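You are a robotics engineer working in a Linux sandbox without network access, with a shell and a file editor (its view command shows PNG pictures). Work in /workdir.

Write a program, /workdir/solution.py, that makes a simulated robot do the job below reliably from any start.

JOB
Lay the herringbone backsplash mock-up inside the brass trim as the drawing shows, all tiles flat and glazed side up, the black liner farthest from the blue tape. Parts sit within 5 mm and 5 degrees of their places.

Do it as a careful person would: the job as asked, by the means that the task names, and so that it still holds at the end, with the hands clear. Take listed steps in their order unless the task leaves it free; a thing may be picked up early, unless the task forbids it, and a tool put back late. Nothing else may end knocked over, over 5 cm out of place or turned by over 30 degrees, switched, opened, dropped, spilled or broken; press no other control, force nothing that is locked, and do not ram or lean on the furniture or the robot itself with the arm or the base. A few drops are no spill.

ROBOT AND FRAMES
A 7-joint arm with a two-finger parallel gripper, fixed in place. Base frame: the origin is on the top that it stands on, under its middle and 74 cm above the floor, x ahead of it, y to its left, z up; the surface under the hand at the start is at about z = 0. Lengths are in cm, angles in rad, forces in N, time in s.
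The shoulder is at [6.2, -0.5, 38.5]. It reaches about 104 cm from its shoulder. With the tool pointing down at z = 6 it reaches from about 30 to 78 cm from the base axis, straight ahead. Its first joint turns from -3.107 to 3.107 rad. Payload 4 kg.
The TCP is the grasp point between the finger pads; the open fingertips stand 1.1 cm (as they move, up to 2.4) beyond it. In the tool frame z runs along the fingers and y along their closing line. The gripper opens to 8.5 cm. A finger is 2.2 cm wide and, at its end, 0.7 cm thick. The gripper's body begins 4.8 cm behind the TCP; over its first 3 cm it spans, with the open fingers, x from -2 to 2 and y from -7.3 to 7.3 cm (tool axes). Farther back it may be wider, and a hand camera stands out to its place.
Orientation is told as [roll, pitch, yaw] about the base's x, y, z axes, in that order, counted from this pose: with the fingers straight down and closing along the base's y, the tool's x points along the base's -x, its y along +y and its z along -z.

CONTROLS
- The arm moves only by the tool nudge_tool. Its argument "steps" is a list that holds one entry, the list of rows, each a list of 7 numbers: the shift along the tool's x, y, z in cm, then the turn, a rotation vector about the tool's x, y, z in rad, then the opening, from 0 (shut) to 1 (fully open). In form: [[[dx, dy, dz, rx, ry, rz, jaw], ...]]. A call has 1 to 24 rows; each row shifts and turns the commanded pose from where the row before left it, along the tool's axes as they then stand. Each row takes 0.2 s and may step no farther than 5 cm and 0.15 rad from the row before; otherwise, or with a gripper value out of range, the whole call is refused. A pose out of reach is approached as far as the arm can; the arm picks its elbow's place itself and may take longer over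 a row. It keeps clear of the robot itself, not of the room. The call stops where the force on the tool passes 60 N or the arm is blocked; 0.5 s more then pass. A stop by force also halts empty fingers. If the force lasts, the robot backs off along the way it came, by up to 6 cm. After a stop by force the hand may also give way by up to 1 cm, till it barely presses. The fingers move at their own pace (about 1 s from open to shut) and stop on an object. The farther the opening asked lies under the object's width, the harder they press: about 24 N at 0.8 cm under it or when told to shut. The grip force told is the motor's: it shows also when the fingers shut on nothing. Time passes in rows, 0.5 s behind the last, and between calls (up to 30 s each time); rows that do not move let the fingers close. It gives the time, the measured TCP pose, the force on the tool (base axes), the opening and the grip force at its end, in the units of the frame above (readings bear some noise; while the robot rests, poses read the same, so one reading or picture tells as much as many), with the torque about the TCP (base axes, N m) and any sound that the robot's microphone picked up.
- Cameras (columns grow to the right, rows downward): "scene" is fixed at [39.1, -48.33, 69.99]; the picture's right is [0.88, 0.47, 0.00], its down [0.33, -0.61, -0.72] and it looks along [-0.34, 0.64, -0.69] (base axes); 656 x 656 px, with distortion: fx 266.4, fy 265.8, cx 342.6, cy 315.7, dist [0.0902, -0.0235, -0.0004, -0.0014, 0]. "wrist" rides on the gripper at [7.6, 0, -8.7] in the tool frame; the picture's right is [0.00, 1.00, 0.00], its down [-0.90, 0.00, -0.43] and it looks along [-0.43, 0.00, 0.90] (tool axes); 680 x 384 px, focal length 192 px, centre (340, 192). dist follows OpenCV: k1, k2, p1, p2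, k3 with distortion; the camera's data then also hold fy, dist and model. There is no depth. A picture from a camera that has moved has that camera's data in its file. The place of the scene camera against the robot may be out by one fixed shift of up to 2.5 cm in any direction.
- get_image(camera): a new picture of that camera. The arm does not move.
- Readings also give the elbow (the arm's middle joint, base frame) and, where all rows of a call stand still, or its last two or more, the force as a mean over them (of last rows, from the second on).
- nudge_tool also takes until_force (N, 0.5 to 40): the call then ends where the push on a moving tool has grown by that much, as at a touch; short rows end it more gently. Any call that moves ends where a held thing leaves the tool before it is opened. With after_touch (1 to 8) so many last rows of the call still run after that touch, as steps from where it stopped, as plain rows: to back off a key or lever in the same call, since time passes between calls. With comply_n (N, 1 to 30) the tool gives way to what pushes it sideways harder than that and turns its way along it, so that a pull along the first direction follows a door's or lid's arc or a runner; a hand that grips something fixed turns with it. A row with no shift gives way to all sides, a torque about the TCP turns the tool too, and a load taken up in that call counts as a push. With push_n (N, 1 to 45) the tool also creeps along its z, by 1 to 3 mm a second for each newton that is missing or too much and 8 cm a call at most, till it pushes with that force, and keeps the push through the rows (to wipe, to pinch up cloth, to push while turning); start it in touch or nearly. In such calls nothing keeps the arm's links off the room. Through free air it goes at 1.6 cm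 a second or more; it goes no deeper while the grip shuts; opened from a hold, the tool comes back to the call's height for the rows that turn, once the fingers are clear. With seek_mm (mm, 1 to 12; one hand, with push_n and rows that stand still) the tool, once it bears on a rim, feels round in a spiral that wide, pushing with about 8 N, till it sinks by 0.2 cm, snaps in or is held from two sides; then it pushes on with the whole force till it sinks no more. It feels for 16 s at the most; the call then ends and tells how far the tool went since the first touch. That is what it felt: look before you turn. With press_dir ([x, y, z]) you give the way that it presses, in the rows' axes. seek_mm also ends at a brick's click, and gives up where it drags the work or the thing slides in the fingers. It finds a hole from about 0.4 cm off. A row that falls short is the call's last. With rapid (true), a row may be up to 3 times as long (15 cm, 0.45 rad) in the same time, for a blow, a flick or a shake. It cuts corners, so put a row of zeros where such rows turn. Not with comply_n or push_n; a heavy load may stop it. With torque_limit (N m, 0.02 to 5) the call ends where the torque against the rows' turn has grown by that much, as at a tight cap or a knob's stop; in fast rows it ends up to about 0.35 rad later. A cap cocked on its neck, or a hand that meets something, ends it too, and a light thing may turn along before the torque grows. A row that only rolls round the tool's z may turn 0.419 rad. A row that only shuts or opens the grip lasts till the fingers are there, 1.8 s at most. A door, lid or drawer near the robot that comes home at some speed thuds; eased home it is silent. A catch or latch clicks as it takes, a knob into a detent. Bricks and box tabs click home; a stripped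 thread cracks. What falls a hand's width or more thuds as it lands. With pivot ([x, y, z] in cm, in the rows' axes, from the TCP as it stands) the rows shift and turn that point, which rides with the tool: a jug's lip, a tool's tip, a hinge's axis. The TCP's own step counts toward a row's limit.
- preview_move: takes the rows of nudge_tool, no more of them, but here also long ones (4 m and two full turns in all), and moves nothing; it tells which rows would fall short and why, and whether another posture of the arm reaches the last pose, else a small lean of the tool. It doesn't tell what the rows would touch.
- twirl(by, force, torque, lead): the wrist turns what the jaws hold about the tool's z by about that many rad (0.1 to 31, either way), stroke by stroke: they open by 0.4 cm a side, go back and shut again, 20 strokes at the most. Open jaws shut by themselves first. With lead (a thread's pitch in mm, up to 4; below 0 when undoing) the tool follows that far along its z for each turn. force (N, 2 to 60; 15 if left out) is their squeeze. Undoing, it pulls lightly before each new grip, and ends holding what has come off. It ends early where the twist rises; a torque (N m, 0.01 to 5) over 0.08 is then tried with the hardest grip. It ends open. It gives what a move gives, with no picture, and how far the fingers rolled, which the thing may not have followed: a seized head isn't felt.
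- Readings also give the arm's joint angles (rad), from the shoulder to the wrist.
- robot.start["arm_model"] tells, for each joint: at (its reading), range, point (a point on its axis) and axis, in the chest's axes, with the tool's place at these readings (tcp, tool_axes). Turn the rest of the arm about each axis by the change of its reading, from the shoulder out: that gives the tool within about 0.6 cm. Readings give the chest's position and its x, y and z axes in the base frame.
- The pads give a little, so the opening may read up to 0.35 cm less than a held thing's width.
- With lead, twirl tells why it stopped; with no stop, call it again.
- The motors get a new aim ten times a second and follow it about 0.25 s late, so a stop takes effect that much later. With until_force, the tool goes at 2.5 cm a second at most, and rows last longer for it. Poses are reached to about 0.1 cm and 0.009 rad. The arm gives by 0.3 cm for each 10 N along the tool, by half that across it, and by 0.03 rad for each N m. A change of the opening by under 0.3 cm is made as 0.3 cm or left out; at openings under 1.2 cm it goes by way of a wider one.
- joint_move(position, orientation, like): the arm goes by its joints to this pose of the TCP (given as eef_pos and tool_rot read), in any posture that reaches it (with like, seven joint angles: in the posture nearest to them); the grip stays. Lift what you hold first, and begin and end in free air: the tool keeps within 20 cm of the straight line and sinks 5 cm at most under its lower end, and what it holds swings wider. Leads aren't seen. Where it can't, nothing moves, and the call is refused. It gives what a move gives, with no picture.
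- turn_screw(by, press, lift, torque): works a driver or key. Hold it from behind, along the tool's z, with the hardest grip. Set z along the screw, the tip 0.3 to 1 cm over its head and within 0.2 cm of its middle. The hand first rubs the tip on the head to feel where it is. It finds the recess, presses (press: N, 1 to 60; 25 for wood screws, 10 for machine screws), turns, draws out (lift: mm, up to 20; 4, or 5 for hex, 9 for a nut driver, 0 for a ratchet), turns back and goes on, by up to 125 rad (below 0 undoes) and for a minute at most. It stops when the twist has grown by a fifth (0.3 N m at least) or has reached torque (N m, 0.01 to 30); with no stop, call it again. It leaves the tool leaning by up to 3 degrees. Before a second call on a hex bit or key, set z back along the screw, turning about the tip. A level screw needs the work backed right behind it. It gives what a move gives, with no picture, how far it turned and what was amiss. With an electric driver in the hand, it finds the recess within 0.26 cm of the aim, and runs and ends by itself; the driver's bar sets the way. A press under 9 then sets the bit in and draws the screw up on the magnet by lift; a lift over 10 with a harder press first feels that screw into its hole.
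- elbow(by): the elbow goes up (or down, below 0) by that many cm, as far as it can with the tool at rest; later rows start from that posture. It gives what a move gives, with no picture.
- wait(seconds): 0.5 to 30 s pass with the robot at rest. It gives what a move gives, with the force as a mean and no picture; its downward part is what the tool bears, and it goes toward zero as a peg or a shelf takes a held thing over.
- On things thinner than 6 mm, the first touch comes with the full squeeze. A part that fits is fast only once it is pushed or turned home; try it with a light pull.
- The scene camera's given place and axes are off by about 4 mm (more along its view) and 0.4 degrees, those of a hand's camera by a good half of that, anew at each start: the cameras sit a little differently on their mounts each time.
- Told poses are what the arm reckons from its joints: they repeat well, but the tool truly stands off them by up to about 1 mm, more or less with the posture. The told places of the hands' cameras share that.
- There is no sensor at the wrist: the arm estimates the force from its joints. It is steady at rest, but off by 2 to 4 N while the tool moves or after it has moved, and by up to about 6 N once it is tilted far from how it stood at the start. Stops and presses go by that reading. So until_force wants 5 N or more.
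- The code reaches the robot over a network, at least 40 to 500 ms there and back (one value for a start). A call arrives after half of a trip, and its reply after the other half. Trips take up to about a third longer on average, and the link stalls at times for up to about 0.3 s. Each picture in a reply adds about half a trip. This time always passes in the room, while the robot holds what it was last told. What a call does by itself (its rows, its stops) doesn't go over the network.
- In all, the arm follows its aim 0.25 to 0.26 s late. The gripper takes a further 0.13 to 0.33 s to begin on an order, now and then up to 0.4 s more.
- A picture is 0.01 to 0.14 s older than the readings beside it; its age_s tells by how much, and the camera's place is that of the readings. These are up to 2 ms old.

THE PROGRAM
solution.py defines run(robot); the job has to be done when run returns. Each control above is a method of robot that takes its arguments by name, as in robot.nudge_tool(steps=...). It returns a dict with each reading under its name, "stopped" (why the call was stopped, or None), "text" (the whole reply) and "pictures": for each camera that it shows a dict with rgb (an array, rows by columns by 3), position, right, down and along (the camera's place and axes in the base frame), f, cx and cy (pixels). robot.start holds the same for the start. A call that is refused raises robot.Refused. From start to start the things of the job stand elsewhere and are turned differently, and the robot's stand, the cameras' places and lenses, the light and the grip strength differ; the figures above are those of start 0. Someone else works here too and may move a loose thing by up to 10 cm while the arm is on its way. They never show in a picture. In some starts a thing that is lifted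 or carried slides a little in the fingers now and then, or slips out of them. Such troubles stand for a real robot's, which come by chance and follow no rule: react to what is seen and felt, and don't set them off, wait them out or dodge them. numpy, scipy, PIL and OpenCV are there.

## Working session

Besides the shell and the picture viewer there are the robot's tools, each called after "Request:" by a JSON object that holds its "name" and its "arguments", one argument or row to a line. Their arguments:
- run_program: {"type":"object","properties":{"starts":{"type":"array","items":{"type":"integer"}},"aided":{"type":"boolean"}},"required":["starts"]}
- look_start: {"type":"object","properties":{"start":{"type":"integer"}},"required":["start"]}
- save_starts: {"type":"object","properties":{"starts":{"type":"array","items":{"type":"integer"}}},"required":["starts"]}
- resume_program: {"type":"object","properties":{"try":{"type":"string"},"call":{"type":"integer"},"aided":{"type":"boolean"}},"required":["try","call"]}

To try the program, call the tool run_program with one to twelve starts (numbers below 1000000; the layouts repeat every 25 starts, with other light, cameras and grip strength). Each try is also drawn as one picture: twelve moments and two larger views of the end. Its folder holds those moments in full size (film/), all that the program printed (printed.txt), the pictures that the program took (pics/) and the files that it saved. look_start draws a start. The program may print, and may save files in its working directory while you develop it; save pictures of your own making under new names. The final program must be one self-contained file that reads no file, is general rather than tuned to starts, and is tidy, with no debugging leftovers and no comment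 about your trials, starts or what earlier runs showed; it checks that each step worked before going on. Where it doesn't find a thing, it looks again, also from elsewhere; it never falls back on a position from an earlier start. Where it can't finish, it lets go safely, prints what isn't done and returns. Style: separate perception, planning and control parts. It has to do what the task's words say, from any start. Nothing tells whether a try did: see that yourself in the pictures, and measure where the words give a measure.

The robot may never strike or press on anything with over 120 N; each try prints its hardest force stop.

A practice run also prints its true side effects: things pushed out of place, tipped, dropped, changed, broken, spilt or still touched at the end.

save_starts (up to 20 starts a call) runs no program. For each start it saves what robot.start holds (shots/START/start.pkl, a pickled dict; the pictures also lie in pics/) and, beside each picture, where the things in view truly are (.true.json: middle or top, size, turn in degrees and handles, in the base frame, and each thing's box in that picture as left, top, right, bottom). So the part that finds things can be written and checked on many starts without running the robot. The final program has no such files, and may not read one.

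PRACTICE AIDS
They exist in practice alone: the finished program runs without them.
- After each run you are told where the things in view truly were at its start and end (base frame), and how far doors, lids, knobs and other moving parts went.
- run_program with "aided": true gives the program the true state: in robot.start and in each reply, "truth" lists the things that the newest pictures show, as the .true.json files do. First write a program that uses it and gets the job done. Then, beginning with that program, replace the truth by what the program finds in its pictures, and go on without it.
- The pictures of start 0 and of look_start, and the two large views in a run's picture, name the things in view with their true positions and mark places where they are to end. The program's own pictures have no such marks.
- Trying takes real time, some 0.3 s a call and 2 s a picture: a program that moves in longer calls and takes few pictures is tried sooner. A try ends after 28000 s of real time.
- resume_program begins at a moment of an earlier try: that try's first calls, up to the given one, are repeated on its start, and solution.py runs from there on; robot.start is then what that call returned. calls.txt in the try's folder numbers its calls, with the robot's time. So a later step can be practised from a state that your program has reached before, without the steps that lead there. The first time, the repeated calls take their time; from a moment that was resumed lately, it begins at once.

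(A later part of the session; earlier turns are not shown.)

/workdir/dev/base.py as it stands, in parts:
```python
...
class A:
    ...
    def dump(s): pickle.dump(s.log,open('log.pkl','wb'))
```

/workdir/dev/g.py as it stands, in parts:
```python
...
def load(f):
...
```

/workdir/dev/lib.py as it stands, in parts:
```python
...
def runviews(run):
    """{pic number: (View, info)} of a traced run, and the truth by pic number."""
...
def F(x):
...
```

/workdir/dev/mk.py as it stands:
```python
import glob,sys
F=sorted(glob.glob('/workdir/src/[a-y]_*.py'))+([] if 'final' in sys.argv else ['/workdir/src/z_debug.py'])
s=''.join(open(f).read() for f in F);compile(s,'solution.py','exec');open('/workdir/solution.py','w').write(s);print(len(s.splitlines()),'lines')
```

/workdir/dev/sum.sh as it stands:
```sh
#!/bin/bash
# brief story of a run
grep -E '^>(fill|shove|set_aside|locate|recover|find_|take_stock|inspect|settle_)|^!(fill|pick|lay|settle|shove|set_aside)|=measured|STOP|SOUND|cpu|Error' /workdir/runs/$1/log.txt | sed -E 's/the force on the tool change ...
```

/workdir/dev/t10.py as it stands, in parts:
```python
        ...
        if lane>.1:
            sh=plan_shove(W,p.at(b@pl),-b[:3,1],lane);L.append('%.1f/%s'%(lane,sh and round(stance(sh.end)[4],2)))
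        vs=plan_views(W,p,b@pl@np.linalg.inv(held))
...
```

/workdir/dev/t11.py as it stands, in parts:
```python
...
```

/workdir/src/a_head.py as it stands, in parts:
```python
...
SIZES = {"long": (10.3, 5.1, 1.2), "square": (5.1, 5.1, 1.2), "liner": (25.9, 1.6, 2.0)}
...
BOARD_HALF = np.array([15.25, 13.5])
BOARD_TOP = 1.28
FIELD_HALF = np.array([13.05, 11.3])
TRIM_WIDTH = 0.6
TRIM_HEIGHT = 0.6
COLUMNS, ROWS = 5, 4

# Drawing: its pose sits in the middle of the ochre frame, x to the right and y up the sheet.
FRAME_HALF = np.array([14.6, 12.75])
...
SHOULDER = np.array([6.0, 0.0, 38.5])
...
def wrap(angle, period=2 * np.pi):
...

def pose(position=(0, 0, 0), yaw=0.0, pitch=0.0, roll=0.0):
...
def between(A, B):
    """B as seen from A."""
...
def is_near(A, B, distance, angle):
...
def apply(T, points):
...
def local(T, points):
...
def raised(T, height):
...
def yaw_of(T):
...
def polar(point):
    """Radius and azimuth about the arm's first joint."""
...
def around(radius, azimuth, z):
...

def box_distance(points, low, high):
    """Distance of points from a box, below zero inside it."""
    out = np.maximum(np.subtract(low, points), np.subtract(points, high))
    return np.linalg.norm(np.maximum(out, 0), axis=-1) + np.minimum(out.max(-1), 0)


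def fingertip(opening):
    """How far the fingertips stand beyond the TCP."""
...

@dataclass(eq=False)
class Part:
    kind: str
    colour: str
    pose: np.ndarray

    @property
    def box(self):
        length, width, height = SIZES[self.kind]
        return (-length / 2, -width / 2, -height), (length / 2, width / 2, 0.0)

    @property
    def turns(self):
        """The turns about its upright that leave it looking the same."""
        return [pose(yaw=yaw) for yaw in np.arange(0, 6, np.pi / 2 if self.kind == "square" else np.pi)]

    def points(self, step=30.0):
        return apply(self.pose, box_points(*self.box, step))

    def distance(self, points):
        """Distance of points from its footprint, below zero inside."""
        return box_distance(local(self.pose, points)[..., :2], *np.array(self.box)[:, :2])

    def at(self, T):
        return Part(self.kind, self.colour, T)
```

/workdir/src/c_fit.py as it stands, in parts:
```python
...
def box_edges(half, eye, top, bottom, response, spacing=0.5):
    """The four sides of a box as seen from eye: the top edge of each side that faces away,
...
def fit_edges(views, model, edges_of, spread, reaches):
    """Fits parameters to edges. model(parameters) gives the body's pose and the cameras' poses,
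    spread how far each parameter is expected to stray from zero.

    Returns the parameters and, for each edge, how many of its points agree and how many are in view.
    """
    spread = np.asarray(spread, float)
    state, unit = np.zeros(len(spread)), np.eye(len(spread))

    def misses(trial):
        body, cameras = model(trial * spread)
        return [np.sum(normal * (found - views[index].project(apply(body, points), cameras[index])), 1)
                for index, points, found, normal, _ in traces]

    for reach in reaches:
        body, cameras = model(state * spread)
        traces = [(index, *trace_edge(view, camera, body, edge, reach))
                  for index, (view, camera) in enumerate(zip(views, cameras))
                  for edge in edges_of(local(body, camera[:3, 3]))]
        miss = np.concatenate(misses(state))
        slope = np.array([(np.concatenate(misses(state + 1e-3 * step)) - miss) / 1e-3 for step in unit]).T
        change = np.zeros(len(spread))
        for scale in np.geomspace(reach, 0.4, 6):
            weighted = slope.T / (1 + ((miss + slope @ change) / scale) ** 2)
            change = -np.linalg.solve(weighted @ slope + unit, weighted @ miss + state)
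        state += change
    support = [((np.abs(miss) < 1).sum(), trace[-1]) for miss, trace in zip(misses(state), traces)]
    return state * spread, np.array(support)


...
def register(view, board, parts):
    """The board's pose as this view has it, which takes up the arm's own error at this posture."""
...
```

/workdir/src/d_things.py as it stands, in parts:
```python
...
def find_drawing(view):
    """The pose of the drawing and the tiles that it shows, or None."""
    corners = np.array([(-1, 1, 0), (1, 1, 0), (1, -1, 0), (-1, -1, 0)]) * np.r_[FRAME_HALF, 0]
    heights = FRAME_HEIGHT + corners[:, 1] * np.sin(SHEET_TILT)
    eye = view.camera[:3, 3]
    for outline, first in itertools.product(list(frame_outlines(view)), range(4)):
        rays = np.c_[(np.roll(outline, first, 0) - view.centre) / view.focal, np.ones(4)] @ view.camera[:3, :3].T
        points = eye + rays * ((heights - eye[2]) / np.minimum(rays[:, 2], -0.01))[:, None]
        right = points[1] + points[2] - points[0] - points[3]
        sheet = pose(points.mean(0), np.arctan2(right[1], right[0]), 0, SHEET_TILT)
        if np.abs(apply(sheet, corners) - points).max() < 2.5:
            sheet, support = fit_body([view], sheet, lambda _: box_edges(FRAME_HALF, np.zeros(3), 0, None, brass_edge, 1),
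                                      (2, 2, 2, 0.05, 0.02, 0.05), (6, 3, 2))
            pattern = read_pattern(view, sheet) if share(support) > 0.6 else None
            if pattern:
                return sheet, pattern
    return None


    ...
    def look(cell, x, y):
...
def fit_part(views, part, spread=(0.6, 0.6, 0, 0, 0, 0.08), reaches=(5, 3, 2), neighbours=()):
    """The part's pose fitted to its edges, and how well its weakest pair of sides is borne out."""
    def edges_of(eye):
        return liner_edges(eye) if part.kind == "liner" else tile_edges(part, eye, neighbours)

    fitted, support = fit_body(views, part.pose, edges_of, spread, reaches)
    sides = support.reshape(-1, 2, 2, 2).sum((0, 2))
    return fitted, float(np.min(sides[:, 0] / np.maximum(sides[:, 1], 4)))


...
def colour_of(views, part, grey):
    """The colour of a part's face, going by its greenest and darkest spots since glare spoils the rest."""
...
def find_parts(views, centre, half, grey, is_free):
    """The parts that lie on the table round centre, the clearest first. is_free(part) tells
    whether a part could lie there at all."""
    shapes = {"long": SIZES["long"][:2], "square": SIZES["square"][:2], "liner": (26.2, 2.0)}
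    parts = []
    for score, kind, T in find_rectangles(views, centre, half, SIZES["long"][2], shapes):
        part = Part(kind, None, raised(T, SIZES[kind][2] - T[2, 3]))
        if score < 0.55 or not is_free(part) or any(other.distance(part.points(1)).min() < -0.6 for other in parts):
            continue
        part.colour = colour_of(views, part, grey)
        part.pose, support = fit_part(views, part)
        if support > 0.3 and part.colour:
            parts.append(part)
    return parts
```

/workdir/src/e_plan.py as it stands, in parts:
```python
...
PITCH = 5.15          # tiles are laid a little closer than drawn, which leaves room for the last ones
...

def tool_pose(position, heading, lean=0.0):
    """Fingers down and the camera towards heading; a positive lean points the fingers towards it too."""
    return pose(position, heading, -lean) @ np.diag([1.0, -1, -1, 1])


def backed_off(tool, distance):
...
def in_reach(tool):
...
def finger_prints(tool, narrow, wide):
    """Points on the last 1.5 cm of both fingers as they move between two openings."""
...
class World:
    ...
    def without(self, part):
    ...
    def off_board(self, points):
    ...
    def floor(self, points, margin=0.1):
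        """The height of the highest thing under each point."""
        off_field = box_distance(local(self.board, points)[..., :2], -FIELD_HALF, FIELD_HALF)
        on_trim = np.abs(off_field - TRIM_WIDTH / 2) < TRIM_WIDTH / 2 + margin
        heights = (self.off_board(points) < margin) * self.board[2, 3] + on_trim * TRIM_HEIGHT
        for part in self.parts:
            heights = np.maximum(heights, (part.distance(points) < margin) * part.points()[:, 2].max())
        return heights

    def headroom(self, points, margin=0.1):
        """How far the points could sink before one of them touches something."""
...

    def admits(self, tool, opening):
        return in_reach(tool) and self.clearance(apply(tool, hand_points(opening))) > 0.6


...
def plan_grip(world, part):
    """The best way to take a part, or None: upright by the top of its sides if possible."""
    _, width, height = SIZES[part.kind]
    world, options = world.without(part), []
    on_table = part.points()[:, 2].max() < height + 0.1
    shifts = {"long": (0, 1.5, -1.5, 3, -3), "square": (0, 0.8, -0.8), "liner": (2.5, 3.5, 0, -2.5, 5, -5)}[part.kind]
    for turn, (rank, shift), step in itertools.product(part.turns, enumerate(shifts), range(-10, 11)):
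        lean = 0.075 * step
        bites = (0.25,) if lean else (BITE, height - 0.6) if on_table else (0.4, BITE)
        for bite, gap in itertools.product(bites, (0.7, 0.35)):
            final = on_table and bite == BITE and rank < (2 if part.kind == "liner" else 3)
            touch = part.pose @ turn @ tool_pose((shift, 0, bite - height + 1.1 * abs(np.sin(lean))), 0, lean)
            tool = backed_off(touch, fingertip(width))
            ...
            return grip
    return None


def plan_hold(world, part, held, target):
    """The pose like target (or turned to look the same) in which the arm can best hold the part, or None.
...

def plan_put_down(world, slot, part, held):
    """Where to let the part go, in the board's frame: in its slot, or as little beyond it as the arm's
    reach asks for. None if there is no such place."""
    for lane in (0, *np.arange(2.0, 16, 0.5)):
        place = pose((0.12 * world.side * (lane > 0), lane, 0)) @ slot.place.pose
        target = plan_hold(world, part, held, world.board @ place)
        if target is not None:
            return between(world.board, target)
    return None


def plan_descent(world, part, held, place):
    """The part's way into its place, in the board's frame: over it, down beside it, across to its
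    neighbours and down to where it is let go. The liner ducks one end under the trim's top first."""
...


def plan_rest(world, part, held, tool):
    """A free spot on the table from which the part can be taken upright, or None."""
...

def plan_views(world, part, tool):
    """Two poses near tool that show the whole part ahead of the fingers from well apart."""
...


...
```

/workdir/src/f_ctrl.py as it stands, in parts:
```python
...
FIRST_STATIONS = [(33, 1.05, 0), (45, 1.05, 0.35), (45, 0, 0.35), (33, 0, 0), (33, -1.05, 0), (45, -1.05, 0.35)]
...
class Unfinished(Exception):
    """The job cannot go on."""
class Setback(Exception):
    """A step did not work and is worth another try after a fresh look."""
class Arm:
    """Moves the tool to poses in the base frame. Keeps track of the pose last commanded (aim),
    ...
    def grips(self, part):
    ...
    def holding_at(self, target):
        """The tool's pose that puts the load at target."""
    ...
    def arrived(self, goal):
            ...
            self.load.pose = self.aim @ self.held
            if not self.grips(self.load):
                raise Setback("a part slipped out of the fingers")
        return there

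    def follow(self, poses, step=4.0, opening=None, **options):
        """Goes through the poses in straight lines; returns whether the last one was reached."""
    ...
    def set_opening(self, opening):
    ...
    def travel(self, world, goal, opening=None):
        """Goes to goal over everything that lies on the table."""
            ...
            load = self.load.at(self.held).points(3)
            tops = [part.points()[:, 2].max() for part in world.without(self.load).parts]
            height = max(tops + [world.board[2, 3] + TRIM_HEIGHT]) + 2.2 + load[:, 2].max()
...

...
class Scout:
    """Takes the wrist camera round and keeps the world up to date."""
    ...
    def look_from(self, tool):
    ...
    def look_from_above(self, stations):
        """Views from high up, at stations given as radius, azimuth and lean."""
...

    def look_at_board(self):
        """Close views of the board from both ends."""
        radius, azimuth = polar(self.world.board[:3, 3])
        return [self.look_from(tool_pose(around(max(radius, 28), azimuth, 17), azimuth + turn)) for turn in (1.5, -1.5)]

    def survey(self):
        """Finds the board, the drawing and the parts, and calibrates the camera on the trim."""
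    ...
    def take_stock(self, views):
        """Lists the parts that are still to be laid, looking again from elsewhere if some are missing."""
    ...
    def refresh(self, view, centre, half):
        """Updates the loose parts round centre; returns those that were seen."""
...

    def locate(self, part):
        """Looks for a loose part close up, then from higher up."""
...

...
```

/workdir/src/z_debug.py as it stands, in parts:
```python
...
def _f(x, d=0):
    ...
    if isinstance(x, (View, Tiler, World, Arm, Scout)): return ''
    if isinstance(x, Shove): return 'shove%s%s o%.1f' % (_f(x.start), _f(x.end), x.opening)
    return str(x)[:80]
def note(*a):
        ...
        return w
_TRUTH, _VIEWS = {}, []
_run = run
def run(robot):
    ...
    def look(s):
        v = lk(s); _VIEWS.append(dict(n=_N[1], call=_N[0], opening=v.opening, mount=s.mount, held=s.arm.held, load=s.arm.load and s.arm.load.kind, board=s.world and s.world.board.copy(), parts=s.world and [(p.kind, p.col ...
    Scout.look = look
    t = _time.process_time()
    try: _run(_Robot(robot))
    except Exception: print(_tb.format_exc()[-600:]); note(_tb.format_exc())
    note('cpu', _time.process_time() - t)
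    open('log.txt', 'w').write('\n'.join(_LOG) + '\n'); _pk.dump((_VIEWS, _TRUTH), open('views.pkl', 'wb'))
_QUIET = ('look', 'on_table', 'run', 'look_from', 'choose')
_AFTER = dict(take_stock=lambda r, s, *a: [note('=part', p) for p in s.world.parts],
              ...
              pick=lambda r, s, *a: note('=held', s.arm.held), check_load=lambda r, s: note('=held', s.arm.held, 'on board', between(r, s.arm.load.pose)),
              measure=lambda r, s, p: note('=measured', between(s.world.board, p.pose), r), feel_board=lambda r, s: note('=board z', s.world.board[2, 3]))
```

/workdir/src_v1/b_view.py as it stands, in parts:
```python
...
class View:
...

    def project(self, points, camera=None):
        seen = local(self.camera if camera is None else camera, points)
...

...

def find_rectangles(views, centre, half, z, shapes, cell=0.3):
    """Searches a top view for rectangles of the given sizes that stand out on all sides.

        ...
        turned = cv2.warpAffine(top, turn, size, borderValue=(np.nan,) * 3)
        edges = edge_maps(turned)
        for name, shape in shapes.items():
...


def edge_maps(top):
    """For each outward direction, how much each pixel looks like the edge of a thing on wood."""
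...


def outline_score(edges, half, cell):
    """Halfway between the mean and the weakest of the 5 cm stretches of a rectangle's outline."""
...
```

View /workdir/view/a.png

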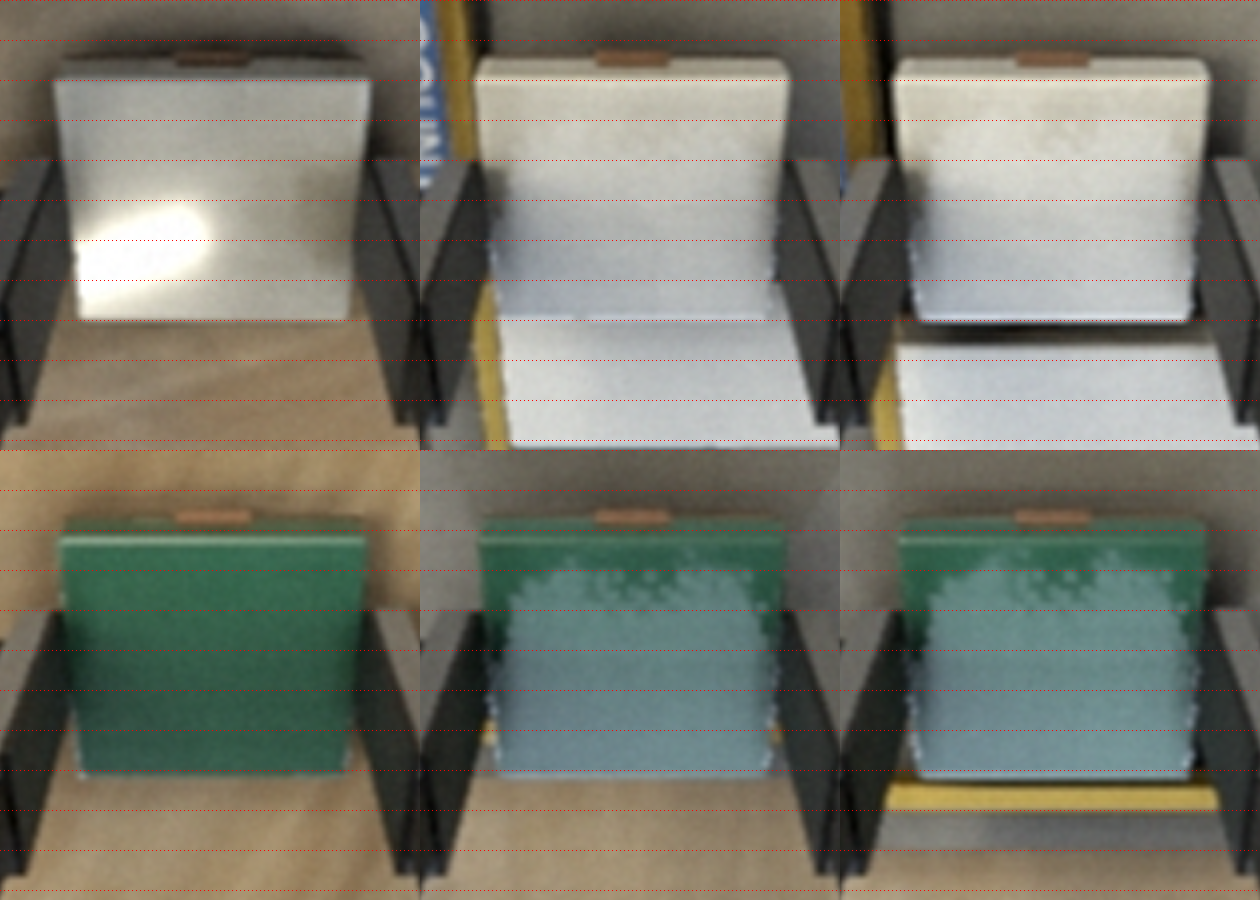

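```bash
cd /workdir && python3 - <<'EOF'
import re
def sub(f,*pairs):
    s=open(f).read()
    for a,b in pairs:
        assert a in s,(f,a); s=s.replace(a,b)
    open(f,'w').write(s)
def cut(f,a,b,new):
    s=open(f).read();i=s.index(a);j=s.index(b,i) if b else len(s);open(f,'w').write(s[:i]+new+s[j:])
open('dev/ed.py','w').write('''def sub(f,*pairs):
    f='/workdir/src/'+f;s=open(f).read()
    for a,b in pairs:
        assert a in s,(f,a); s=s.replace(a,b)
    open(f,'w').write(s)
def cut(f,a,b,new):
    f='/workdir/src/'+f;s=open(f).read();i=s.index(a);j=s.index(b,i) if b else len(s);open(f,'w').write(s[:i]+new+s[j:])
''')
sub('src/b_view.py',
('''    def project(self''','''    def blind_to(self, outlines):
        """The same view with these outlines masked."""
        other = copy.copy(self)
        other.hidden = self.hidden.copy()
        for outline in outlines:
            if local(self.camera, outline)[:, 2].min() > 1:
                cv2.polylines(other.hidden, [self.project(outline).round().astype(np.int32)], True, 1, 2)
        return other

    def project(self'''),
('def find_rectangles(views, centre, half, z, shapes, cell=0.3):','def find_rectangles(views, centre, half, z, shapes, cell=0.3, contrast=against_wood):'),
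('edges = edge_maps(turned)','edges = edge_maps(turned, contrast)'),
('''def find_rectangles(''','''def against_wood(across, along):
    """Contrast of a thing on the table, from the steps in tone across and along its edge."""
    colour = across[..., 0] - across[..., 1] - along[..., 0] - along[..., 1]
    return np.maximum(colour, 0) + 0.3 * np.maximum(np.abs(across[..., 2]) - along[..., 2], 0)


def against_anything(across, along):
    return np.maximum(np.abs(across) - along, 0).sum(-1)


def find_rectangles('''))
cut('src/b_view.py','def edge_maps','def outline_score','''def edge_maps(top, contrast):
    """For each outward direction, how much each pixel looks like the edge of a thing."""
    steps = [np.roll(top, -2, 1 - axis) - np.roll(top, 2, 1 - axis) for axis in (0, 1)]
    return {(axis, sign): np.nan_to_num(np.tanh(contrast(sign * steps[axis], np.abs(steps[1 - axis])) / 0.2), nan=0.4)
            for axis, sign in itertools.product((0, 1), (1, -1))}


''')
sub('src/c_fit.py',('(np.abs(miss) < 1).sum()','(np.abs(miss) < 1.4).sum()'))
sub('src/a_head.py',('''    def distance(self, points):''','''    @property
    def top(self):
        return self.points()[:, 2].max()

    def distance(self, points):'''),
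('''def box_distance(''','''def rectangle(half, z=0.0):
    return np.array([(-1, 1, 1), (1, 1, 1), (1, -1, 1), (-1, -1, 1)]) * (half[0], half[1], z)


def box_distance('''))
sub('src/d_things.py',
('np.array([(-1, 1, 0), (1, 1, 0), (1, -1, 0), (-1, -1, 0)]) * np.r_[FRAME_HALF, 0]','rectangle(FRAME_HALF)'),
('''its weakest pair of sides is borne out."""''','''its worst side in view is borne out."""'''),
('''    sides = support.reshape(-1, 2, 2, 2).sum((0, 2))
    return fitted, float(np.min(sides[:, 0] / np.maximum(sides[:, 1], 4)))
''','''    agreeing, in_view = support.reshape(-1, 4, 2).sum(0).T
    shares = agreeing[in_view > 3] / in_view[in_view > 3]
    return fitted, float(0.7 * shares.min() + 0.3 * shares.mean()) if len(shares) > 1 else 0.0
'''),
('''        part.pose, support = fit_part(views, part)
        if support > 0.3 and part.colour:
            parts.append(part)
    return parts
''','''        if part.colour:
            part.pose, support = fit_part(views, part)
            if support > 0.2:
                parts.append(part)
    return parts


def fit_anyhow(views, part, others):
    """The pose of a part that may lie askew on other things, and how well it is borne out."""
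    return fit_part(views, part, (0.4, 0.4, 0.3, 0.03 if part.kind == "liner" else 0.08, 0.06, 0.04), (6, 3, 2), others)


def find_stray(views, part, others, board, grey):
    """The pose of a part that has fallen somewhere near where it was, perhaps onto the board or
    onto other parts; or None."""
    known = [apply(other.pose, rectangle(other.box[1])) for other in others]
    known += [apply(board, rectangle(half, z)) for half, z in (
        (BOARD_HALF, 0), (FIELD_HALF, TRIM_HEIGHT), (FIELD_HALF + TRIM_WIDTH, TRIM_HEIGHT))]
    blind, (length, width, height) = views[0].blind_to(known), SIZES[part.kind]
    spots = [spot for level in np.arange(5) * 0.62 for spot in find_rectangles(
        [blind], part.pose[:2, 3], 9 + length / 2, level + height, {part.kind: (length, width)}, 0.15, against_anything)[:4]]
    options = [(0.0, None)]
    for score, _, T in sorted(spots, key=lambda spot: -spot[0])[:10]:
        T, support = fit_anyhow(views, part.at(T), others)
        new = all(np.linalg.norm(T[:3, 3] - other.pose[:3, 3]) > 0.8 for other in others)
        solid = all(box_distance(local(other.pose, part.at(T).points(0.6)), *other.box).min() > -0.45 for other in others)
        if new and solid and support > 0.4 and colour_of(views, part.at(T), grey) == part.colour:
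            options.append((score + support, T))
    return max(options, key=lambda option: option[0])[1]
'''))
EOF
cd dev && cat > t17.py <<'EOF'
from lib import *
from t11 import nearest
import lib
fa=lib.fit_anyhow
def w(v,p,o):
    r=fa(v,p,o);print('   ',F(p.pose),F(r[0]),round(r[1],2));return r
lib.fit_anyhow=w
for run in ('012_start100','012_start117'):
    V,_=runviews(run);n=max(V);v,i=V[n-2];P=[Part(*x) for x in i['parts']];p=min(P,key=lambda p:np.linalg.norm(p.pose[:3,3]-v.tool[:3,3]));P.remove(p)
    t=time.time();T=find_stray([V[n-1][0],V[n][0]],p,P,i['board'],i['grey']);print(F(p.pose),'->',T is not None and F(T),time.time()-t)
# measure stats
for run in ('012_start100','012_start104','012_start117'):
    V,_=runviews(run);L=open(f'/workdir/runs/{run}/log.txt').read().split('\n');ns=[]
    for l in L:
        if ' pic ' in l: ns.append(int(l.split()[-1]))
        if l.startswith('=measured'):
            i=V[ns[-1]][1];P=[Part(*x) for x in i['parts']];b=i['board'];xy=[float(x) for x in l.split('<')[1].split()[:2]]
            p=min(P,key=lambda p:np.linalg.norm(local(b,p.pose[:3,3])[:2]-xy));vs=[V[k][0] for k in ns[-2:]]
            for v in vs: v.camera=b@between(register(v,b,P),v.camera)
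            P.remove(p);T,s=fit_anyhow(vs,p,P) if 0 else fa(vs,p,P);print(l[10:],'|',F(between(b,T)),'%.2f rise %.2f'%(s,p.at(T).top-b[2,3]-1.2),p.colour,p.kind)
EOF
python3 t17.py
```

```text
    <34.69 30.27 3.06|0.0 0.0 30.0> <34.79 30.33 3.45|-3.2 1.9 31.8> 0.94
    <34.69 30.27 3.68|0.0 0.0 30.0> <34.80 30.32 3.50|-3.6 1.8 31.8> 0.94
    <34.54 30.42 2.44|0.0 0.0 33.0> <34.79 30.38 3.28|-2.2 2.1 32.2> 0.96
    <34.24 30.57 1.82|0.0 0.0 36.0> <34.66 30.71 2.11|4.3 3.8 33.1> 0.24
    <20.59 29.37 1.20|0.0 0.0 90.0> <20.96 28.89 1.23|-0.6 -0.3 90.0> 0.14
    <20.44 29.67 1.82|0.0 0.0 90.0> <21.10 30.11 1.52|-3.1 -0.5 89.4> 0.15
    <19.84 19.17 3.68|0.0 0.0 90.0> <19.69 19.21 3.67|-0.1 0.6 89.8> 0.05
    <20.59 30.42 1.20|0.0 0.0 87.0> <20.90 30.26 1.16|-0.8 -1.1 88.8> 0.15
    <20.44 30.42 1.82|0.0 0.0 90.0> <21.07 30.18 1.44|-2.1 -0.0 89.7> 0.15
    <19.84 26.37 3.68|0.0 0.0 90.0> <19.72 26.52 3.80|-1.2 -1.3 90.3> 0.05
<33.79 27.87 6.34|0.1 -0.1 -1.9> -> <34.79 30.33 3.45|-3.2 1.9 31.8> 1.3996241092681885
    <0.91 -56.75 1.20|0.0 0.0 42.0> <0.98 -56.88 1.24|-0.1 0.6 43.4> 0.9
    <0.76 -56.90 1.82|0.0 0.0 45.0> <0.98 -56.88 1.39|2.3 1.3 43.9> 0.9
    <0.76 -57.05 2.44|0.0 0.0 42.0> <0.96 -56.87 1.63|5.0 2.7 43.2> 0.9
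    <0.61 -57.50 3.06|0.0 0.0 42.0> <0.90 -56.91 2.35|-0.7 3.6 43.0> 0.58
    <0.31 -57.50 3.68|0.0 0.0 42.0> <0.46 -57.09 3.01|0.5 2.7 43.2> 0.45
    <4.66 -44.00 1.82|0.0 0.0 36.0> <5.21 -43.14 1.80|1.2 4.9 36.5> 0.18
    <4.96 -43.70 1.20|0.0 0.0 36.0> <5.39 -42.98 1.34|1.4 2.7 36.9> 0.2
    <4.51 -44.30 2.44|0.0 0.0 126.0> <5.00 -43.32 2.45|9.2 -0.4 126.0> 0.21
    <4.21 -44.60 3.06|0.0 0.0 126.0> <4.36 -43.76 3.08|7.3 -0.7 126.4> 0.18
    <3.91 -45.05 3.68|0.0 0.0 126.0> <4.61 -44.95 3.74|8.9 -0.2 125.8> 0.17
<1.21 -54.80 5.87|0.1 -0.2 -136.4> -> <0.98 -56.88 1.24|-0.1 0.6 43.4> 0.9453933238983154
<10.34 -3.05 1.21|-1.2 -0.0 -179.7> 1.00 | <10.32 -3.07 1.28|-3.7 -0.3 -179.4> 0.95 rise 0.26 green square
<10.38 -8.74 1.13|-1.5 0.3 -179.8> 1.00 | <10.38 -8.78 1.09|-2.3 0.9 -179.3> 1.00 rise 0.04 green square
<10.28 -0.75 1.21|-0.5 0.5 89.5> 1.00 | <10.29 -0.75 1.24|0.5 0.4 89.6> 0.91 rise 0.10 white long
<5.21 -6.05 1.28|-0.1 -0.1 90.2> 0.94 | <5.22 -6.06 1.28|0.1 -0.5 90.3> 0.94 rise 0.12 white long
<-0.03 -8.59 1.44|3.2 0.7 -179.1> 0.72 | <0.01 -8.59 1.40|0.5 -3.9 -179.3> 0.79 rise 0.39 white square
<-7.67 -8.58 1.40|0.0 0.7 -179.8> 0.81 | <-7.67 -8.62 1.27|0.1 -1.0 179.9> 1.00 rise 0.17 green long
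<-2.61 -3.29 1.37|0.4 1.6 180.0> 0.82 | <-2.59 -3.33 1.22|-0.9 -0.5 179.9> 1.00 rise 0.10 green long
<2.55 1.69 1.23|1.3 1.7 179.8> 0.72 | <2.59 1.68 1.07|0.8 -0.9 -179.9> 0.90 rise -0.01 green long
<7.68 6.85 1.12|1.0 0.9 180.0> 0.72 | <7.75 6.85 1.11|-0.5 -0.4 -179.7> 0.85 rise -0.03 green long
<-0.04 6.78 1.20|-1.1 -0.5 90.0> 1.00 | <-0.03 6.73 1.27|-1.4 -2.2 90.2> 1.00 rise 0.23 white square
<-5.27 4.32 1.24|-1.4 0.2 89.6> 1.00 | <-5.26 4.30 1.25|-0.6 -0.2 89.7> 1.00 rise 0.09 white long
<-7.71 -3.07 1.21|1.5 -0.3 -179.6> 0.86 | <-7.66 -3.13 1.25|-2.0 -1.0 -179.8> 1.00 rise 0.23 green long
<-7.62 -8.71 1.18|-1.2 -0.4 179.8> 0.94 | <-7.67 -8.73 1.24|-3.4 0.7 -180.0> 0.79 rise 0.26 green long
<-0.10 -3.06 1.19|0.1 0.0 90.2> 1.00 | <-0.07 -3.10 1.25|1.4 -1.9 90.2> 1.00 rise 0.19 white square
<-0.07 -8.68 1.24|-0.1 -1.9 87.8> 0.41 | <-0.17 -8.56 1.17|-0.4 -0.5 90.5> 0.13 rise 0.01 white square
<-10.49 -0.97 1.20|-0.6 0.3 90.3> 0.94 | <-10.48 -0.99 1.18|-0.2 0.2 90.3> 0.91 rise 0.01 white long
<-7.83 1.95 1.19|1.1 -0.1 0.5> 0.96 | <-7.86 1.92 1.22|3.2 -0.5 0.6> 0.90 rise 0.20 green long
<-7.96 -8.53 1.43|2.3 0.1 0.3> 0.58 | <-7.85 -8.54 1.50|4.2 1.3 -0.5> 0.88 rise 0.61 green long
```

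```bash
cd /workdir/dev && python3 - <<'EOF'
from ed import *
sub('a_head.py',('''    colour: str
    pose: np.ndarray
''','''    colour: str
    pose: np.ndarray
    lost: bool = False      # whether it is only known to be somewhere near pose
'''),
('''    def at(self, T):
        return Part(self.kind, self.colour, T)
''','''    def at(self, T):
        return Part(self.kind, self.colour, T)

    def flat_on(self, floor):
        return self.at(pose((*self.pose[:2, 3], floor + SIZES[self.kind][2]), yaw_of(self.pose)))

    def turned_like(self, T):
        """Its pose, turned so as to point most nearly the way that T does."""
        return max((self.pose @ turn for turn in self.turns), key=lambda option: option[:3, 0] @ T[:3, 0])
'''),("COLUMNS, ROWS = 5, 4\n","COLUMNS, ROWS, CELL = 5, 4, 5.2\n"))
sub('d_things.py',("9 + length / 2","12 + length / 2"))
cut('e_plan.py','PITCH = ','def tool_pose','''PITCH = 5.16          # tiles are laid a little closer than drawn, which leaves room for the last ones
MARGIN = 0.1          # between the trim and the first row or column
BITE = 0.8            # height of the fingertips over the bottom of a part that is to be laid
FINGER_GAP = 0.07     # between the fingertips and what lies under them as a part is let go
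LIFT_OFF = 2.2        # how far the hand rises straight up before it goes sideways


@dataclass(eq=False)
class Slot:
    """A place in the board's frame: drawn is where the drawing has its middle, place the part as it is
    to be laid, and part the one that lies there."""
    place: Part
    drawn: np.ndarray
    part: Part = None
    settled: bool = False

    def __str__(self):
        x, y = self.drawn
        return f"the {self.place.colour} {self.place.kind} part at {x:+.0f}, {y:+.0f} cm from the board's middle"

    def takes(self, part):
        return (part.kind, part.colour) == (self.place.kind, self.place.colour)


def plan_slots(pattern, side):
    """The slots in laying order: from one corner by the tape, so that each part comes to lie against
    its neighbours from the far side and from side (1: the right, -1: the left). The liner is last."""
    def inward(cell):
        return (cell[0] if side > 0 else COLUMNS - 1 - cell[0]), cell[1]

    waiting = [(colour, [inward(cell) for cell in cells]) for colour, cells in pattern]
    slots, filled = [], set()
    while waiting:
        ready = [(colour, cells) for colour, cells in waiting
                 if all(below in filled or below in cells or min(below) < 0
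                        for i, j in cells for below in ((i - 1, j), (i, j - 1)))]
        colour, cells = min(ready, key=lambda tile: min(cell[::-1] for cell in tile[1]))
        waiting.remove((colour, cells))
        filled.update(cells)
        laid, drawn = (((np.mean(cells, 0) + 0.5) * pitch + margin - FIELD_HALF) * (side, 1)
                       for pitch, margin in ((PITCH, MARGIN), (CELL, 0.05)))
        kind = "long" if len(cells) == 2 else "square"
        upright = cells[0][1] != cells[-1][1]
        slots.append(Slot(Part(kind, colour, pose((*laid, SIZES[kind][2]), upright * np.pi / 2)), drawn))
    _, width, height = SIZES["liner"]
    laid, drawn = (MARGIN + ROWS * pitch + width / 2 - FIELD_HALF[1] for pitch in (PITCH, CELL))
    return slots + [Slot(Part("liner", "black", pose((0, laid, height))), np.array([0, drawn]))]


''')
sub('e_plan.py',("part.points()[:, 2].max())\n        return heights","part.top)\n        return heights"),
("part.points()[:, 2].max() < height + 0.1","part.top < height + 0.1"),
('''    def admits(self''','''    def riding_side(self, part):
        """The outward direction of the side on which a part rests on the trim or on another part, or None."""
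        others = self.without(part)
        base = others.floor(part.points(1), -0.3).min()
        options = [(0.0, None)]
        for edge in box_edges(part.box[1][:2], np.zeros(3), part.box[0][2], None, None):
            side = apply(part.pose, edge.points)
            ledge, rise = others.floor(side).max() - base, side[:, 2].mean() - base
            if ledge > 0.3 and rise > 0.6 * ledge:
                options.append((rise, part.pose[:3, :3] @ edge.outward))
        return max(options, key=lambda option: option[0])[1]

    def misfit(self, slot, part):
        """The shift in the board's frame that would bring a part to a slot, and how far it is turned."""
        seen = between(self.board, part.turned_like(self.board @ slot.place.pose))
        return slot.place.pose[:2, 3] - seen[:2, 3], abs(wrap(yaw_of(seen) - yaw_of(slot.place.pose)))

    def lies_right(self, slot):
        shift, turn = self.misfit(slot, slot.part)
        off_drawing = np.linalg.norm(slot.place.pose[:2, 3] - shift - slot.drawn)
        return off_drawing < 0.4 and turn < 0.06 and self.riding_side(slot.part) is None

    def lies_near(self, slot, part):
        """Whether a part could be pushed to a slot from where it lies."""
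        (x, y), turn = self.misfit(slot, part)
        return abs(x) < 1.2 and -14 < y < 1.2 and turn < 0.15 and part.pose[2, 3] < self.board[2, 3] + SIZES[part.kind][2] + 0.8

    def admits(self'''))
cut('e_plan.py','def plan_put_down','def plan_descent','''def plan_put_down(world, slot, part, held):
    """Where to let the part go, in the board's frame: in its slot or, where the arm does not reach that,
    farther from the tape and a little aside, from where it can be pushed home. None if there is no such place."""
    room = FIELD_HALF[0] - (world.side * slot.place.points()[:, 0]).max()
    for lane in (0, *np.arange(2.0, 16, 0.5)):
        aside = np.clip(room - 0.15, 0, 0.4 if lane > 4 else 0.1) * (lane > 0)
        target = plan_hold(world, part, held, world.board @ pose((aside * world.side, lane, 0)) @ slot.place.pose)
        if target is not None:
            return between(world.board, target)
    return None


''')
cut('e_plan.py','@dataclass\nclass Shove','def plan_views','''@dataclass
class Shove:
    path: list        # the tool's poses, from behind the part on
    opening: float
    way: np.ndarray   # how the part is to move


def plan_shove(world, part, direction, distance, drift=np.zeros(3)):
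    """A push that moves a part by distance along a level direction, and at the end also by drift across it;
    or None. It is made with the edges of the open fingers, else with the back of the closed ones."""
    world, corners = world.without(part), part.points()
    half = np.array(part.box[1][:2])
    axis = np.argmax(np.abs(direction @ part.pose[:3, :2]))
    face = part.pose[:3, 3] - direction * half[axis]
    run_up = 0.5 + np.max((face - corners) @ direction)
    bottom, top = np.sort(corners[np.argsort(corners @ direction)[:4], 2])[1:3]

    def pusher(travel, lowest):
        overhang = 0.1 if quarter % 2 else max(-np.tan(lean) * (1 - quarter), 0)
        ahead = (0.7 if quarter % 2 else 1.1 * np.cos(lean)) + overhang * (top - lowest)
        tip = np.r_[(face + direction * (travel - ahead))[:2], lowest + 1.1 * abs(np.sin(lean))]
        heading = np.arctan2(direction[1], direction[0]) + quarter * np.pi / 2
        return backed_off(tool_pose(tip, heading, lean), fingertip(opening))

    inward = direction[:2] @ (face - SHOULDER)[:2] < 0
    for quarters in ((2, 0) if inward else (0, 2)), (1, 3):
        for lean, quarter in itertools.product(sorted(np.linspace(-0.6, 0.6, 25), key=abs), quarters):
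            opening = 0.0 if quarter % 2 else float(np.clip(2 * half[1 - axis] - 2.2, 0, 6))
            if not in_reach(pusher(distance, bottom)):
                continue
            prints = [finger_prints(pusher(travel, 0), opening, opening) for travel in np.linspace(-run_up, distance, 12)]
            lowest = max(-world.headroom(np.vstack(prints)), bottom) + 0.2
            path = [pusher(travel, lowest) for travel in (-run_up, max(distance - 2, 0), distance)]
            path[-1] = pose(drift) @ path[-1]
            way = [*path, raised(path[0], 4), backed_off(path[-1], 6)]
            if lowest + 2.2 * abs(np.sin(lean)) * (lean * (1 - quarter) > 0 or quarter % 2) < top - 0.2 and all(
                    world.admits(tool, opening) for tool in way):
                return Shove(path, opening, direction * distance + drift)
    return None


def plan_correction(world, slot):
    """The shove that a part needs most to lie flat in its slot, or None if it needs none or none can be made."""
    (shift, turn), riding = world.misfit(slot, slot.part), world.riding_side(slot.part)
    axes = world.board[:3, :2]
    if riding is not None:
        axis = np.argmax(np.abs(riding @ axes))
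        sign = -np.sign(riding @ axes[:, axis])
        return plan_shove(world, slot.part, sign * axes[:, axis], max(sign * shift[axis], 0) + 0.12)
    for axis in np.argsort(-np.abs(shift)):
        if abs(shift[axis]) > 0.2 or turn > 0.035:
            limit = 0.3 * min(abs(shift[axis]), 2)
            drift = np.clip(shift[1 - axis], -limit, limit) * axes[:, 1 - axis]
            shove = plan_shove(world, slot.part, np.copysign(1, shift[axis]) * axes[:, axis], abs(shift[axis]), drift)
            if shove:
                return shove
    return None


def plan_freeing(world, part):
    """A shove after which a part that cannot be gripped now can be, or None."""
    others = world.without(part)
    for distance, quarter in itertools.product((1, 2, 4, 7, 10), range(4)):
        heading = yaw_of(part.pose) + quarter * np.pi / 2
        direction = np.array([np.cos(heading), np.sin(heading), 0])
        way = [part.at(pose(direction * travel) @ part.pose) for travel in np.arange(1, distance + 1)]
        if all(others.headroom(step.points(1), -0.15) > -0.3 for step in way) and plan_grip(others, way[-1]):
            shove = plan_shove(world, part, direction, distance)
            if shove:
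                return shove
    return None


''')
sub('f_ctrl.py',('''            if not self.grips(self.load):
                raise Setback''','''            if not self.grips(self.load):
                self.load.lost, self.load = True, None
                raise Setback'''),
("[part.points()[:, 2].max() for part in world.without(self.load).parts]","[part.top for part in world.without(self.load).parts]"),
('''    def look_at_board(self):
        """Close views of the board from both ends."""
        radius, azimuth = polar(self.world.board[:3, 3])
        return [self.look_from(tool_pose(around(max(radius, 28), azimuth, 17), azimuth + turn)) for turn in (1.5, -1.5)]
''','''    def look_at_board(self, turns=(1.5, -1.5)):
        """Close views of the board from several sides."""
        radius, azimuth = polar(self.world.board[:3, 3])
        return [self.look_from(tool_pose(around(max(radius, 28), azimuth, 17), azimuth + turn)) for turn in turns]
'''))
cut('f_ctrl.py','    def locate(self',None,'''    def on_board(self, view):
        """The view with its camera moved so that the trim appears where the world has it."""
        board = self.world.board
        view.camera = board @ between(register(view, board, self.world.parts), view.camera)
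        return view

    def fit(self, views, part):
        """Corrects the pose of a part that may lie askew; returns how well the pictures bear it out."""
        others = self.world.without(part)
        part.pose, support = fit_anyhow(views, part, others.parts)
        floor = others.floor(part.points(1), -0.4)
        if np.ptp(floor) < 0.2 and self.world.riding_side(part) is None:
            part.pose, support = fit_part(views, part.flat_on(floor.max()), (0.3, 0.3, 0, 0, 0, 0.03), (4, 2), others.parts)
        return support

    def measure(self, part):
        """Looks at a part on the board from two sides."""
        views = [self.on_board(self.look_from(tool)) for tool in plan_views(self.world, part, self.arm.aim)]
        if not views or self.fit(views, part) < 0.35:
            part.lost = True
            raise Setback("a part is not where it was put")

    def inspect(self):
        """Looks at everything that has been laid; slots whose parts do not lie right count as not settled."""
        views = [self.on_board(view) for view in self.look_at_board((2.2, 0.75, -0.75, -2.2))]
        for slot in self.world.slots:
            if slot.part:
                known = slot.part.pose
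                if self.fit(views, slot.part) < 0.35:
                    slot.part.pose, slot.settled = known, False
                else:
                    slot.settled = self.world.lies_right(slot)

    def locate(self, part):
        """Finds a lost part: near where it was, then on the board, and at last anywhere on the table."""
        world = self.world
        for centre, height in ((part.pose, 5), (part.pose, 15), (world.board, 12)):
            guess = part.at(centre).flat_on(0)
            views = [self.look_from(raised(tool, height)) for tool in plan_views(world, guess, self.arm.aim)]
            found = find_stray(views, guess, world.without(part).parts, world.board, self.grey) if views else None
            if found is not None:
                part.pose, part.lost = found, False
                self.fit(views, part)
                return True
        self.take_stock(self.look_from_above(FIRST_STATIONS))
        return False

    def confirm(self, part, view):
        """Corrects the pose of a part that is about to be gripped, or reports that it has gone."""
        seen, support = fit_part([view], part, (0.4, 0.3, 0, 0, 0, 0.04), (8, 4, 2), self.world.without(part).parts)
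        if support < 0.2:
            part.lost = True
            raise Setback("a part has been moved")
        part.pose = seen

    def take_up(self, part):
        """Measures how a part lies in the fingers that have just closed on it and centred it."""
        view = self.look()
        held = between(view.tool, part.turned_like(view.tool))
        centred = pose((held[0, 3], 0, held[2, 3]), 0, -np.arcsin(held[2, 0]), np.pi)
        part.pose, _ = fit_part([view], part.at(view.tool @ centred), (0.2, 0.05, 0, 0, 0, 0.005), (5, 3, 2))
        self.arm.load, self.arm.held = part, between(view.tool, part.pose)

    def check_load(self):
        """Looks whether the held part has slid in the fingers; returns the board's pose in that view."""
        arm, view = self.arm, self.look()
        part = arm.load
        part.pose = view.tool @ arm.held
        seen, support = fit_part([view], part, (0.5, 0.02, 0.15, 0.005, 0.06, 0.004), (12, 6, 3, 2))
        before, after = (view.project(apply(T, rectangle(part.box[1]))) for T in (part.pose, seen))
        if np.abs(after - before).max() > 2.5 and support > 0.3:
            part.pose, arm.held = seen, between(view.tool, seen)
        return register(view, self.world.board, self.world.parts)


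class Tiler:
    """Does the job step by step and checks each step by sight or touch."""

    def __init__(self, robot):
        self.arm = Arm(robot)
        self.scout = Scout(self.arm)
        self.world = None
        self.inspected = True

    def feel_board(self):
        """Touches the board with closed fingers to learn its height."""
        arm, board = self.arm, self.world.board
        radius, azimuth = polar(board[:3, 3])
        touch = tool_pose(around(max(radius, 27), azimuth, board[2, 3] + fingertip(0)), azimuth)
        arm.travel(self.world, raised(touch, 0.5), 0)
        if not arm.follow([raised(touch, -0.6)], step=0.08, until_force=6):
            felt = self.scout.look().tool[2, 3] - fingertip(0)
            board[2, 3] = np.clip(felt, BOARD_TOP - 0.15, BOARD_TOP + 0.15)

    def shove(self, part, shove):
        arm, (start, *onward) = self.arm, shove.path
        arm.travel(self.world, raised(start, 2.5), shove.opening)
        if not arm.follow([start], until_force=9):
            part.lost = True
            raise Setback("the fingers met something")
        arm.follow(onward, step=0.5, until_force=16)
        direction = shove.way / np.linalg.norm(shove.way)
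        short = max((onward[-1] - arm.aim)[:3, 3] @ direction, 0)
        part.pose = pose(shove.way - short * direction) @ part.pose
        away = pose(-0.4 * direction) @ arm.aim
        arm.follow([away, away, backed_off(away, 6)])

    def approach(self, part):
        """Brings the open fingers over a part, pushing it free first if need be; returns the grip."""
        arm, scout, world = self.arm, self.scout, self.world
        for _ in range(4):
            grip = plan_grip(world, part)
            if grip is None:
                if not scout.locate(part):
                    break
                freeing = None if plan_grip(world, part) else plan_freeing(world, part)
                if freeing:
                    self.shove(part, freeing)
                continue
            arm.travel(world, backed_off(grip.tool, 7), grip.opening)
            view = scout.look()
            if part not in scout.refresh(view, part.pose[:2, 3], 22):
                scout.confirm(part, view)
            better = plan_grip(world, part)
            if better and is_near(grip.tool, better.tool, 3, 0.3):
                return better
        raise Setback("a part cannot be gripped")

    def pick(self, part):
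        """Takes a part; returns whether it can be laid from this grip."""
        arm, scout = self.arm, self.scout
        grip = self.approach(part)
        on_part = between(part.pose, grip.tool)
        arm.follow([backed_off(grip.tool, 6), backed_off(grip.tool, 2)], opening=grip.opening)
        scout.confirm(part, scout.look())
        if not arm.follow([part.pose @ on_part], until_force=9):
            part.lost = True
            raise Setback("the fingers met something")
        scout.confirm(part, scout.look())
        arm.set_opening(max(SIZES[part.kind][1] - 1.5, 0))
        if not arm.grips(part):
            arm.set_opening(grip.opening)
            part.lost = True
            raise Setback("the grip missed")
        scout.take_up(part)
        return grip.final

    def let_go(self):
        arm = self.arm
        arm.load = None
        arm.set_opening(arm.opening + 0.8)
        arm.follow([backed_off(arm.aim, 2), backed_off(arm.aim, 6)])

    def set_aside(self):
        """Puts the held part down on a free spot of the table."""
        arm, part = self.arm, self.arm.load
        target = plan_rest(self.world, part, arm.held, arm.aim)
        if target is None:
            raise Unfinished("there is no room to set a part down")
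        arm.travel(self.world, arm.holding_at(raised(target, 2)))
        self.scout.check_load()
        arm.follow([arm.holding_at(raised(target, 0.05))], until_force=8)
        self.let_go()
        part.pose = target

    def lay(self, slot):
        """Brings the held part to its slot, or as near to it as the arm reaches."""
        arm, world, part = self.arm, self.world, self.arm.load
        place = plan_put_down(world, slot, part, arm.held)
        if place is None:
            raise Setback("the slot is out of reach with this grip")
        arm.travel(world, arm.holding_at(world.board @ plan_descent(world, part, arm.held, place)[0]))
        board = self.scout.check_load()
        over, beside, _, _ = plan_descent(world, part, arm.held, place)
        if not arm.follow([arm.holding_at(board @ step) for step in (over, beside)], step=0.5, until_force=10):
            raise Setback("something is in the way on the board")
        board = self.scout.check_load()
        _, _, across, down = plan_descent(world, part, arm.held, place)
        arm.follow([arm.holding_at(board @ step) for step in across for _ in range(2)], step=0.3, until_force=15)
        arm.follow([arm.holding_at(board @ down)], step=0.2, until_force=10)
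        self.let_go()
        slot.part, part.pose = part, world.board @ place

    def settle(self, slot):
        """Measures the part in a slot and pushes it home. One that stays askew is taken up again."""
        world, part = self.world, slot.part
        self.scout.measure(part)
        for attempt in range(4):
            shove = None if attempt > 1 and world.lies_right(slot) else plan_correction(world, slot)
            if shove is None:
                break
            self.shove(part, shove)
            self.scout.measure(part)
        if not world.lies_right(slot) and plan_grip(world, part):
            slot.part = None
            raise Setback("a part does not go home")
        slot.settled = True

    def find_again(self, part):
        """Finds a lost part, and counts it as laid if it lies by the next open slot."""
        world = self.world
        for slot in world.slots:
            if slot.part is part:
                slot.part, slot.settled = None, False
        slot = next(slot for slot in world.slots if not slot.part)
        if self.scout.locate(part) and slot.takes(part) and world.lies_near(slot, part):
            slot.part = part

    def fetch(self, slot):
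        """Lays the loose part that is easiest to bring to a slot, or sets it down for a better grip."""
        def effort(part):
            grip = plan_grip(world, part)
            return grip is None, not (grip and grip.final), np.linalg.norm(part.pose[:2, 3] - world.board[:2, 3])

        world = self.world
        parts = [part for part in world.loose if slot.takes(part)]
        if not parts:
            self.scout.take_stock(self.scout.look_from_above(FIRST_STATIONS))
            raise Setback("a part is missing")
        if self.pick(min(parts, key=effort)):
            self.lay(slot)

    def next_step(self):
        """Does what is most pressing; returns whether the job is done."""
        world = self.world
        lost = [part for part in world.parts if part.lost]
        astray = [part for part in world.loose if world.off_board(part.points(1)).min() < -0.3]
        slot = next((slot for slot in world.slots if not slot.settled), None)
        if self.arm.load:
            self.set_aside()
        elif lost:
            self.find_again(lost[0])
        elif astray:
            self.pick(max(astray, key=lambda part: part.top))
        elif not self.inspected:
            self.scout.inspect()
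            self.inspected = True
        elif slot is None:
            return True
        elif slot.part:
            self.settle(slot)
            self.inspected = not all(slot.settled for slot in world.slots)
        else:
            self.fetch(slot)
        return False

    def run(self):
        self.world = self.scout.survey()
        self.feel_board()
        setbacks = 0
        for _ in range(120):
            try:
                if self.next_step():
                    return
            except Setback as setback:
                setbacks += 1
                if setbacks > 6:
                    raise Unfinished(str(setback))
                if self.world.off_board(self.arm.aim[:3, 3]) < 3:
                    self.inspected = False
        raise Unfinished("the parts do not stay in their places")

    def leave(self):
        """Sets down what is in the fingers and takes the hand away, up from the work."""
        arm = self.arm
        if arm.load:
            try:
                self.set_aside()
            except (Setback, Unfinished):
                if arm.load:
                    arm.follow([raised(arm.aim, SIZES[arm.load.kind][2] - arm.load.top)], until_force=8)
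                    self.let_go()
        arm.follow([backed_off(arm.aim, 3), raised(backed_off(arm.aim, 3), max(22 - arm.aim[2, 3], 0))])


def run(robot):
    tiler = Tiler(robot)
    try:
        tiler.run()
    except (Unfinished, Setback) as trouble:
        print(f"Not finished: {trouble}.")
        for slot in tiler.world.slots if tiler.world else []:
            if not slot.settled:
                pass
    tiler.leave()
''')
sub('z_debug.py',("'shove%s%s o%.1f' % (_f(x.start), _f(x.end), x.opening)","'%s to %s o%.1f' % (_f(x.way), _f(x.path[-1]), x.opening)"),
("_QUIET = ('look', ","_QUIET = ('next_step', 'on_board', 'fit', 'take_up', 'look', "),
("measure=lambda r, s, p: note('=measured', between(s.world.board, p.pose), r)","""fit=None, measure=lambda r, s, p: note('=measured', between(s.world.board, p.pose)), locate=lambda r, s, p: note('=located', r, p),
              inspect=lambda r, s: note('=inspected', ' '.join('%.2f,%.2f%s' % (*-s.world.misfit(x, x.part)[0], '' if x.settled else '!') for x in s.world.slots if x.part))"""),
("    t = _time.process_time()\n","""    t = _time.process_time()
"""),
("    note('cpu'","    if _BOARD: _pk.dump(_BOARD[0], open('world.pkl', 'wb'))\n    note('cpu'"),
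("_TRUTH, _VIEWS = {}, []","_TRUTH, _VIEWS, _BOARD = {}, [], []"),
("v = lk(s); ","v = lk(s); _BOARD[:] = [(s.world.board, s.world.side, [(x.place.kind, x.place.colour, x.place.pose, x.drawn) for x in s.world.slots])] if s.world else []; "))
EOF
sed -i 's/^grep -E .*log.txt/grep -E '"'"'^>(fetch|shove|set_aside|take_stock)|^!(fetch|pick|lay|settle|shove|set_aside|find_again)|=measured|=located|=inspected|STOP|SOUND|cpu|Error'"'"' \/workdir\/runs\/$1\/log.txt/' sum.sh; cat sum.sh; sed -i 's/stance(sh.end)/stance(sh.path[-1])/' t10.py; python3 t10.py | sed 's/\[.lo.*\] \[/[/' ; python3 mk.py
```

```text
#!/bin/bash
# brief story of a run
grep -E '^>(fetch|shove|set_aside|take_stock)|^!(fetch|pick|lay|settle|shove|set_aside|find_again)|=measured|=located|=inspected|STOP|SOUND|cpu|Error' /workdir/runs/$1/log.txt | sed -E 's/the force on the tool changed.*/force/; s/; the commanded.*//' | cut -c1-${2:-130}
101 2.7 ['5.5/-0.05']
103 3.8 ['5.5/-0.05']
105 2.3 ['5.5/-0.05', '5.5/-0.05', '2.0/0.0', '2.0/0.0', '2.0/0.0']
106 2.5 ['5.0/-0.05', '2.0/0.0']
113 2.4 ['5.0/-0.05', '2.0/0.0']
114 3.2 ['12.0/-0.25', '4.5/0.0', '7.5/-0.05', '7.0/-0.1', '2.0/0.0']
117 1.8 [] ['10.5/-0.2', '8.5/-0.15', '3.0/0.0', '4.5/-0.05', '3.5/0.0', '2.0/0.0']
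119 3.3 ['5.0/-0.05', '2.0/0.0']
122 1.9 [] ['6.5/-0.1', '7.5/-0.15', '2.0/0.0', '4.5/0.0', '5.0/-0.05']
124 2.6 ['7.5/-0.15', '4.5/0.0', '5.5/-0.05']
1602 lines
```

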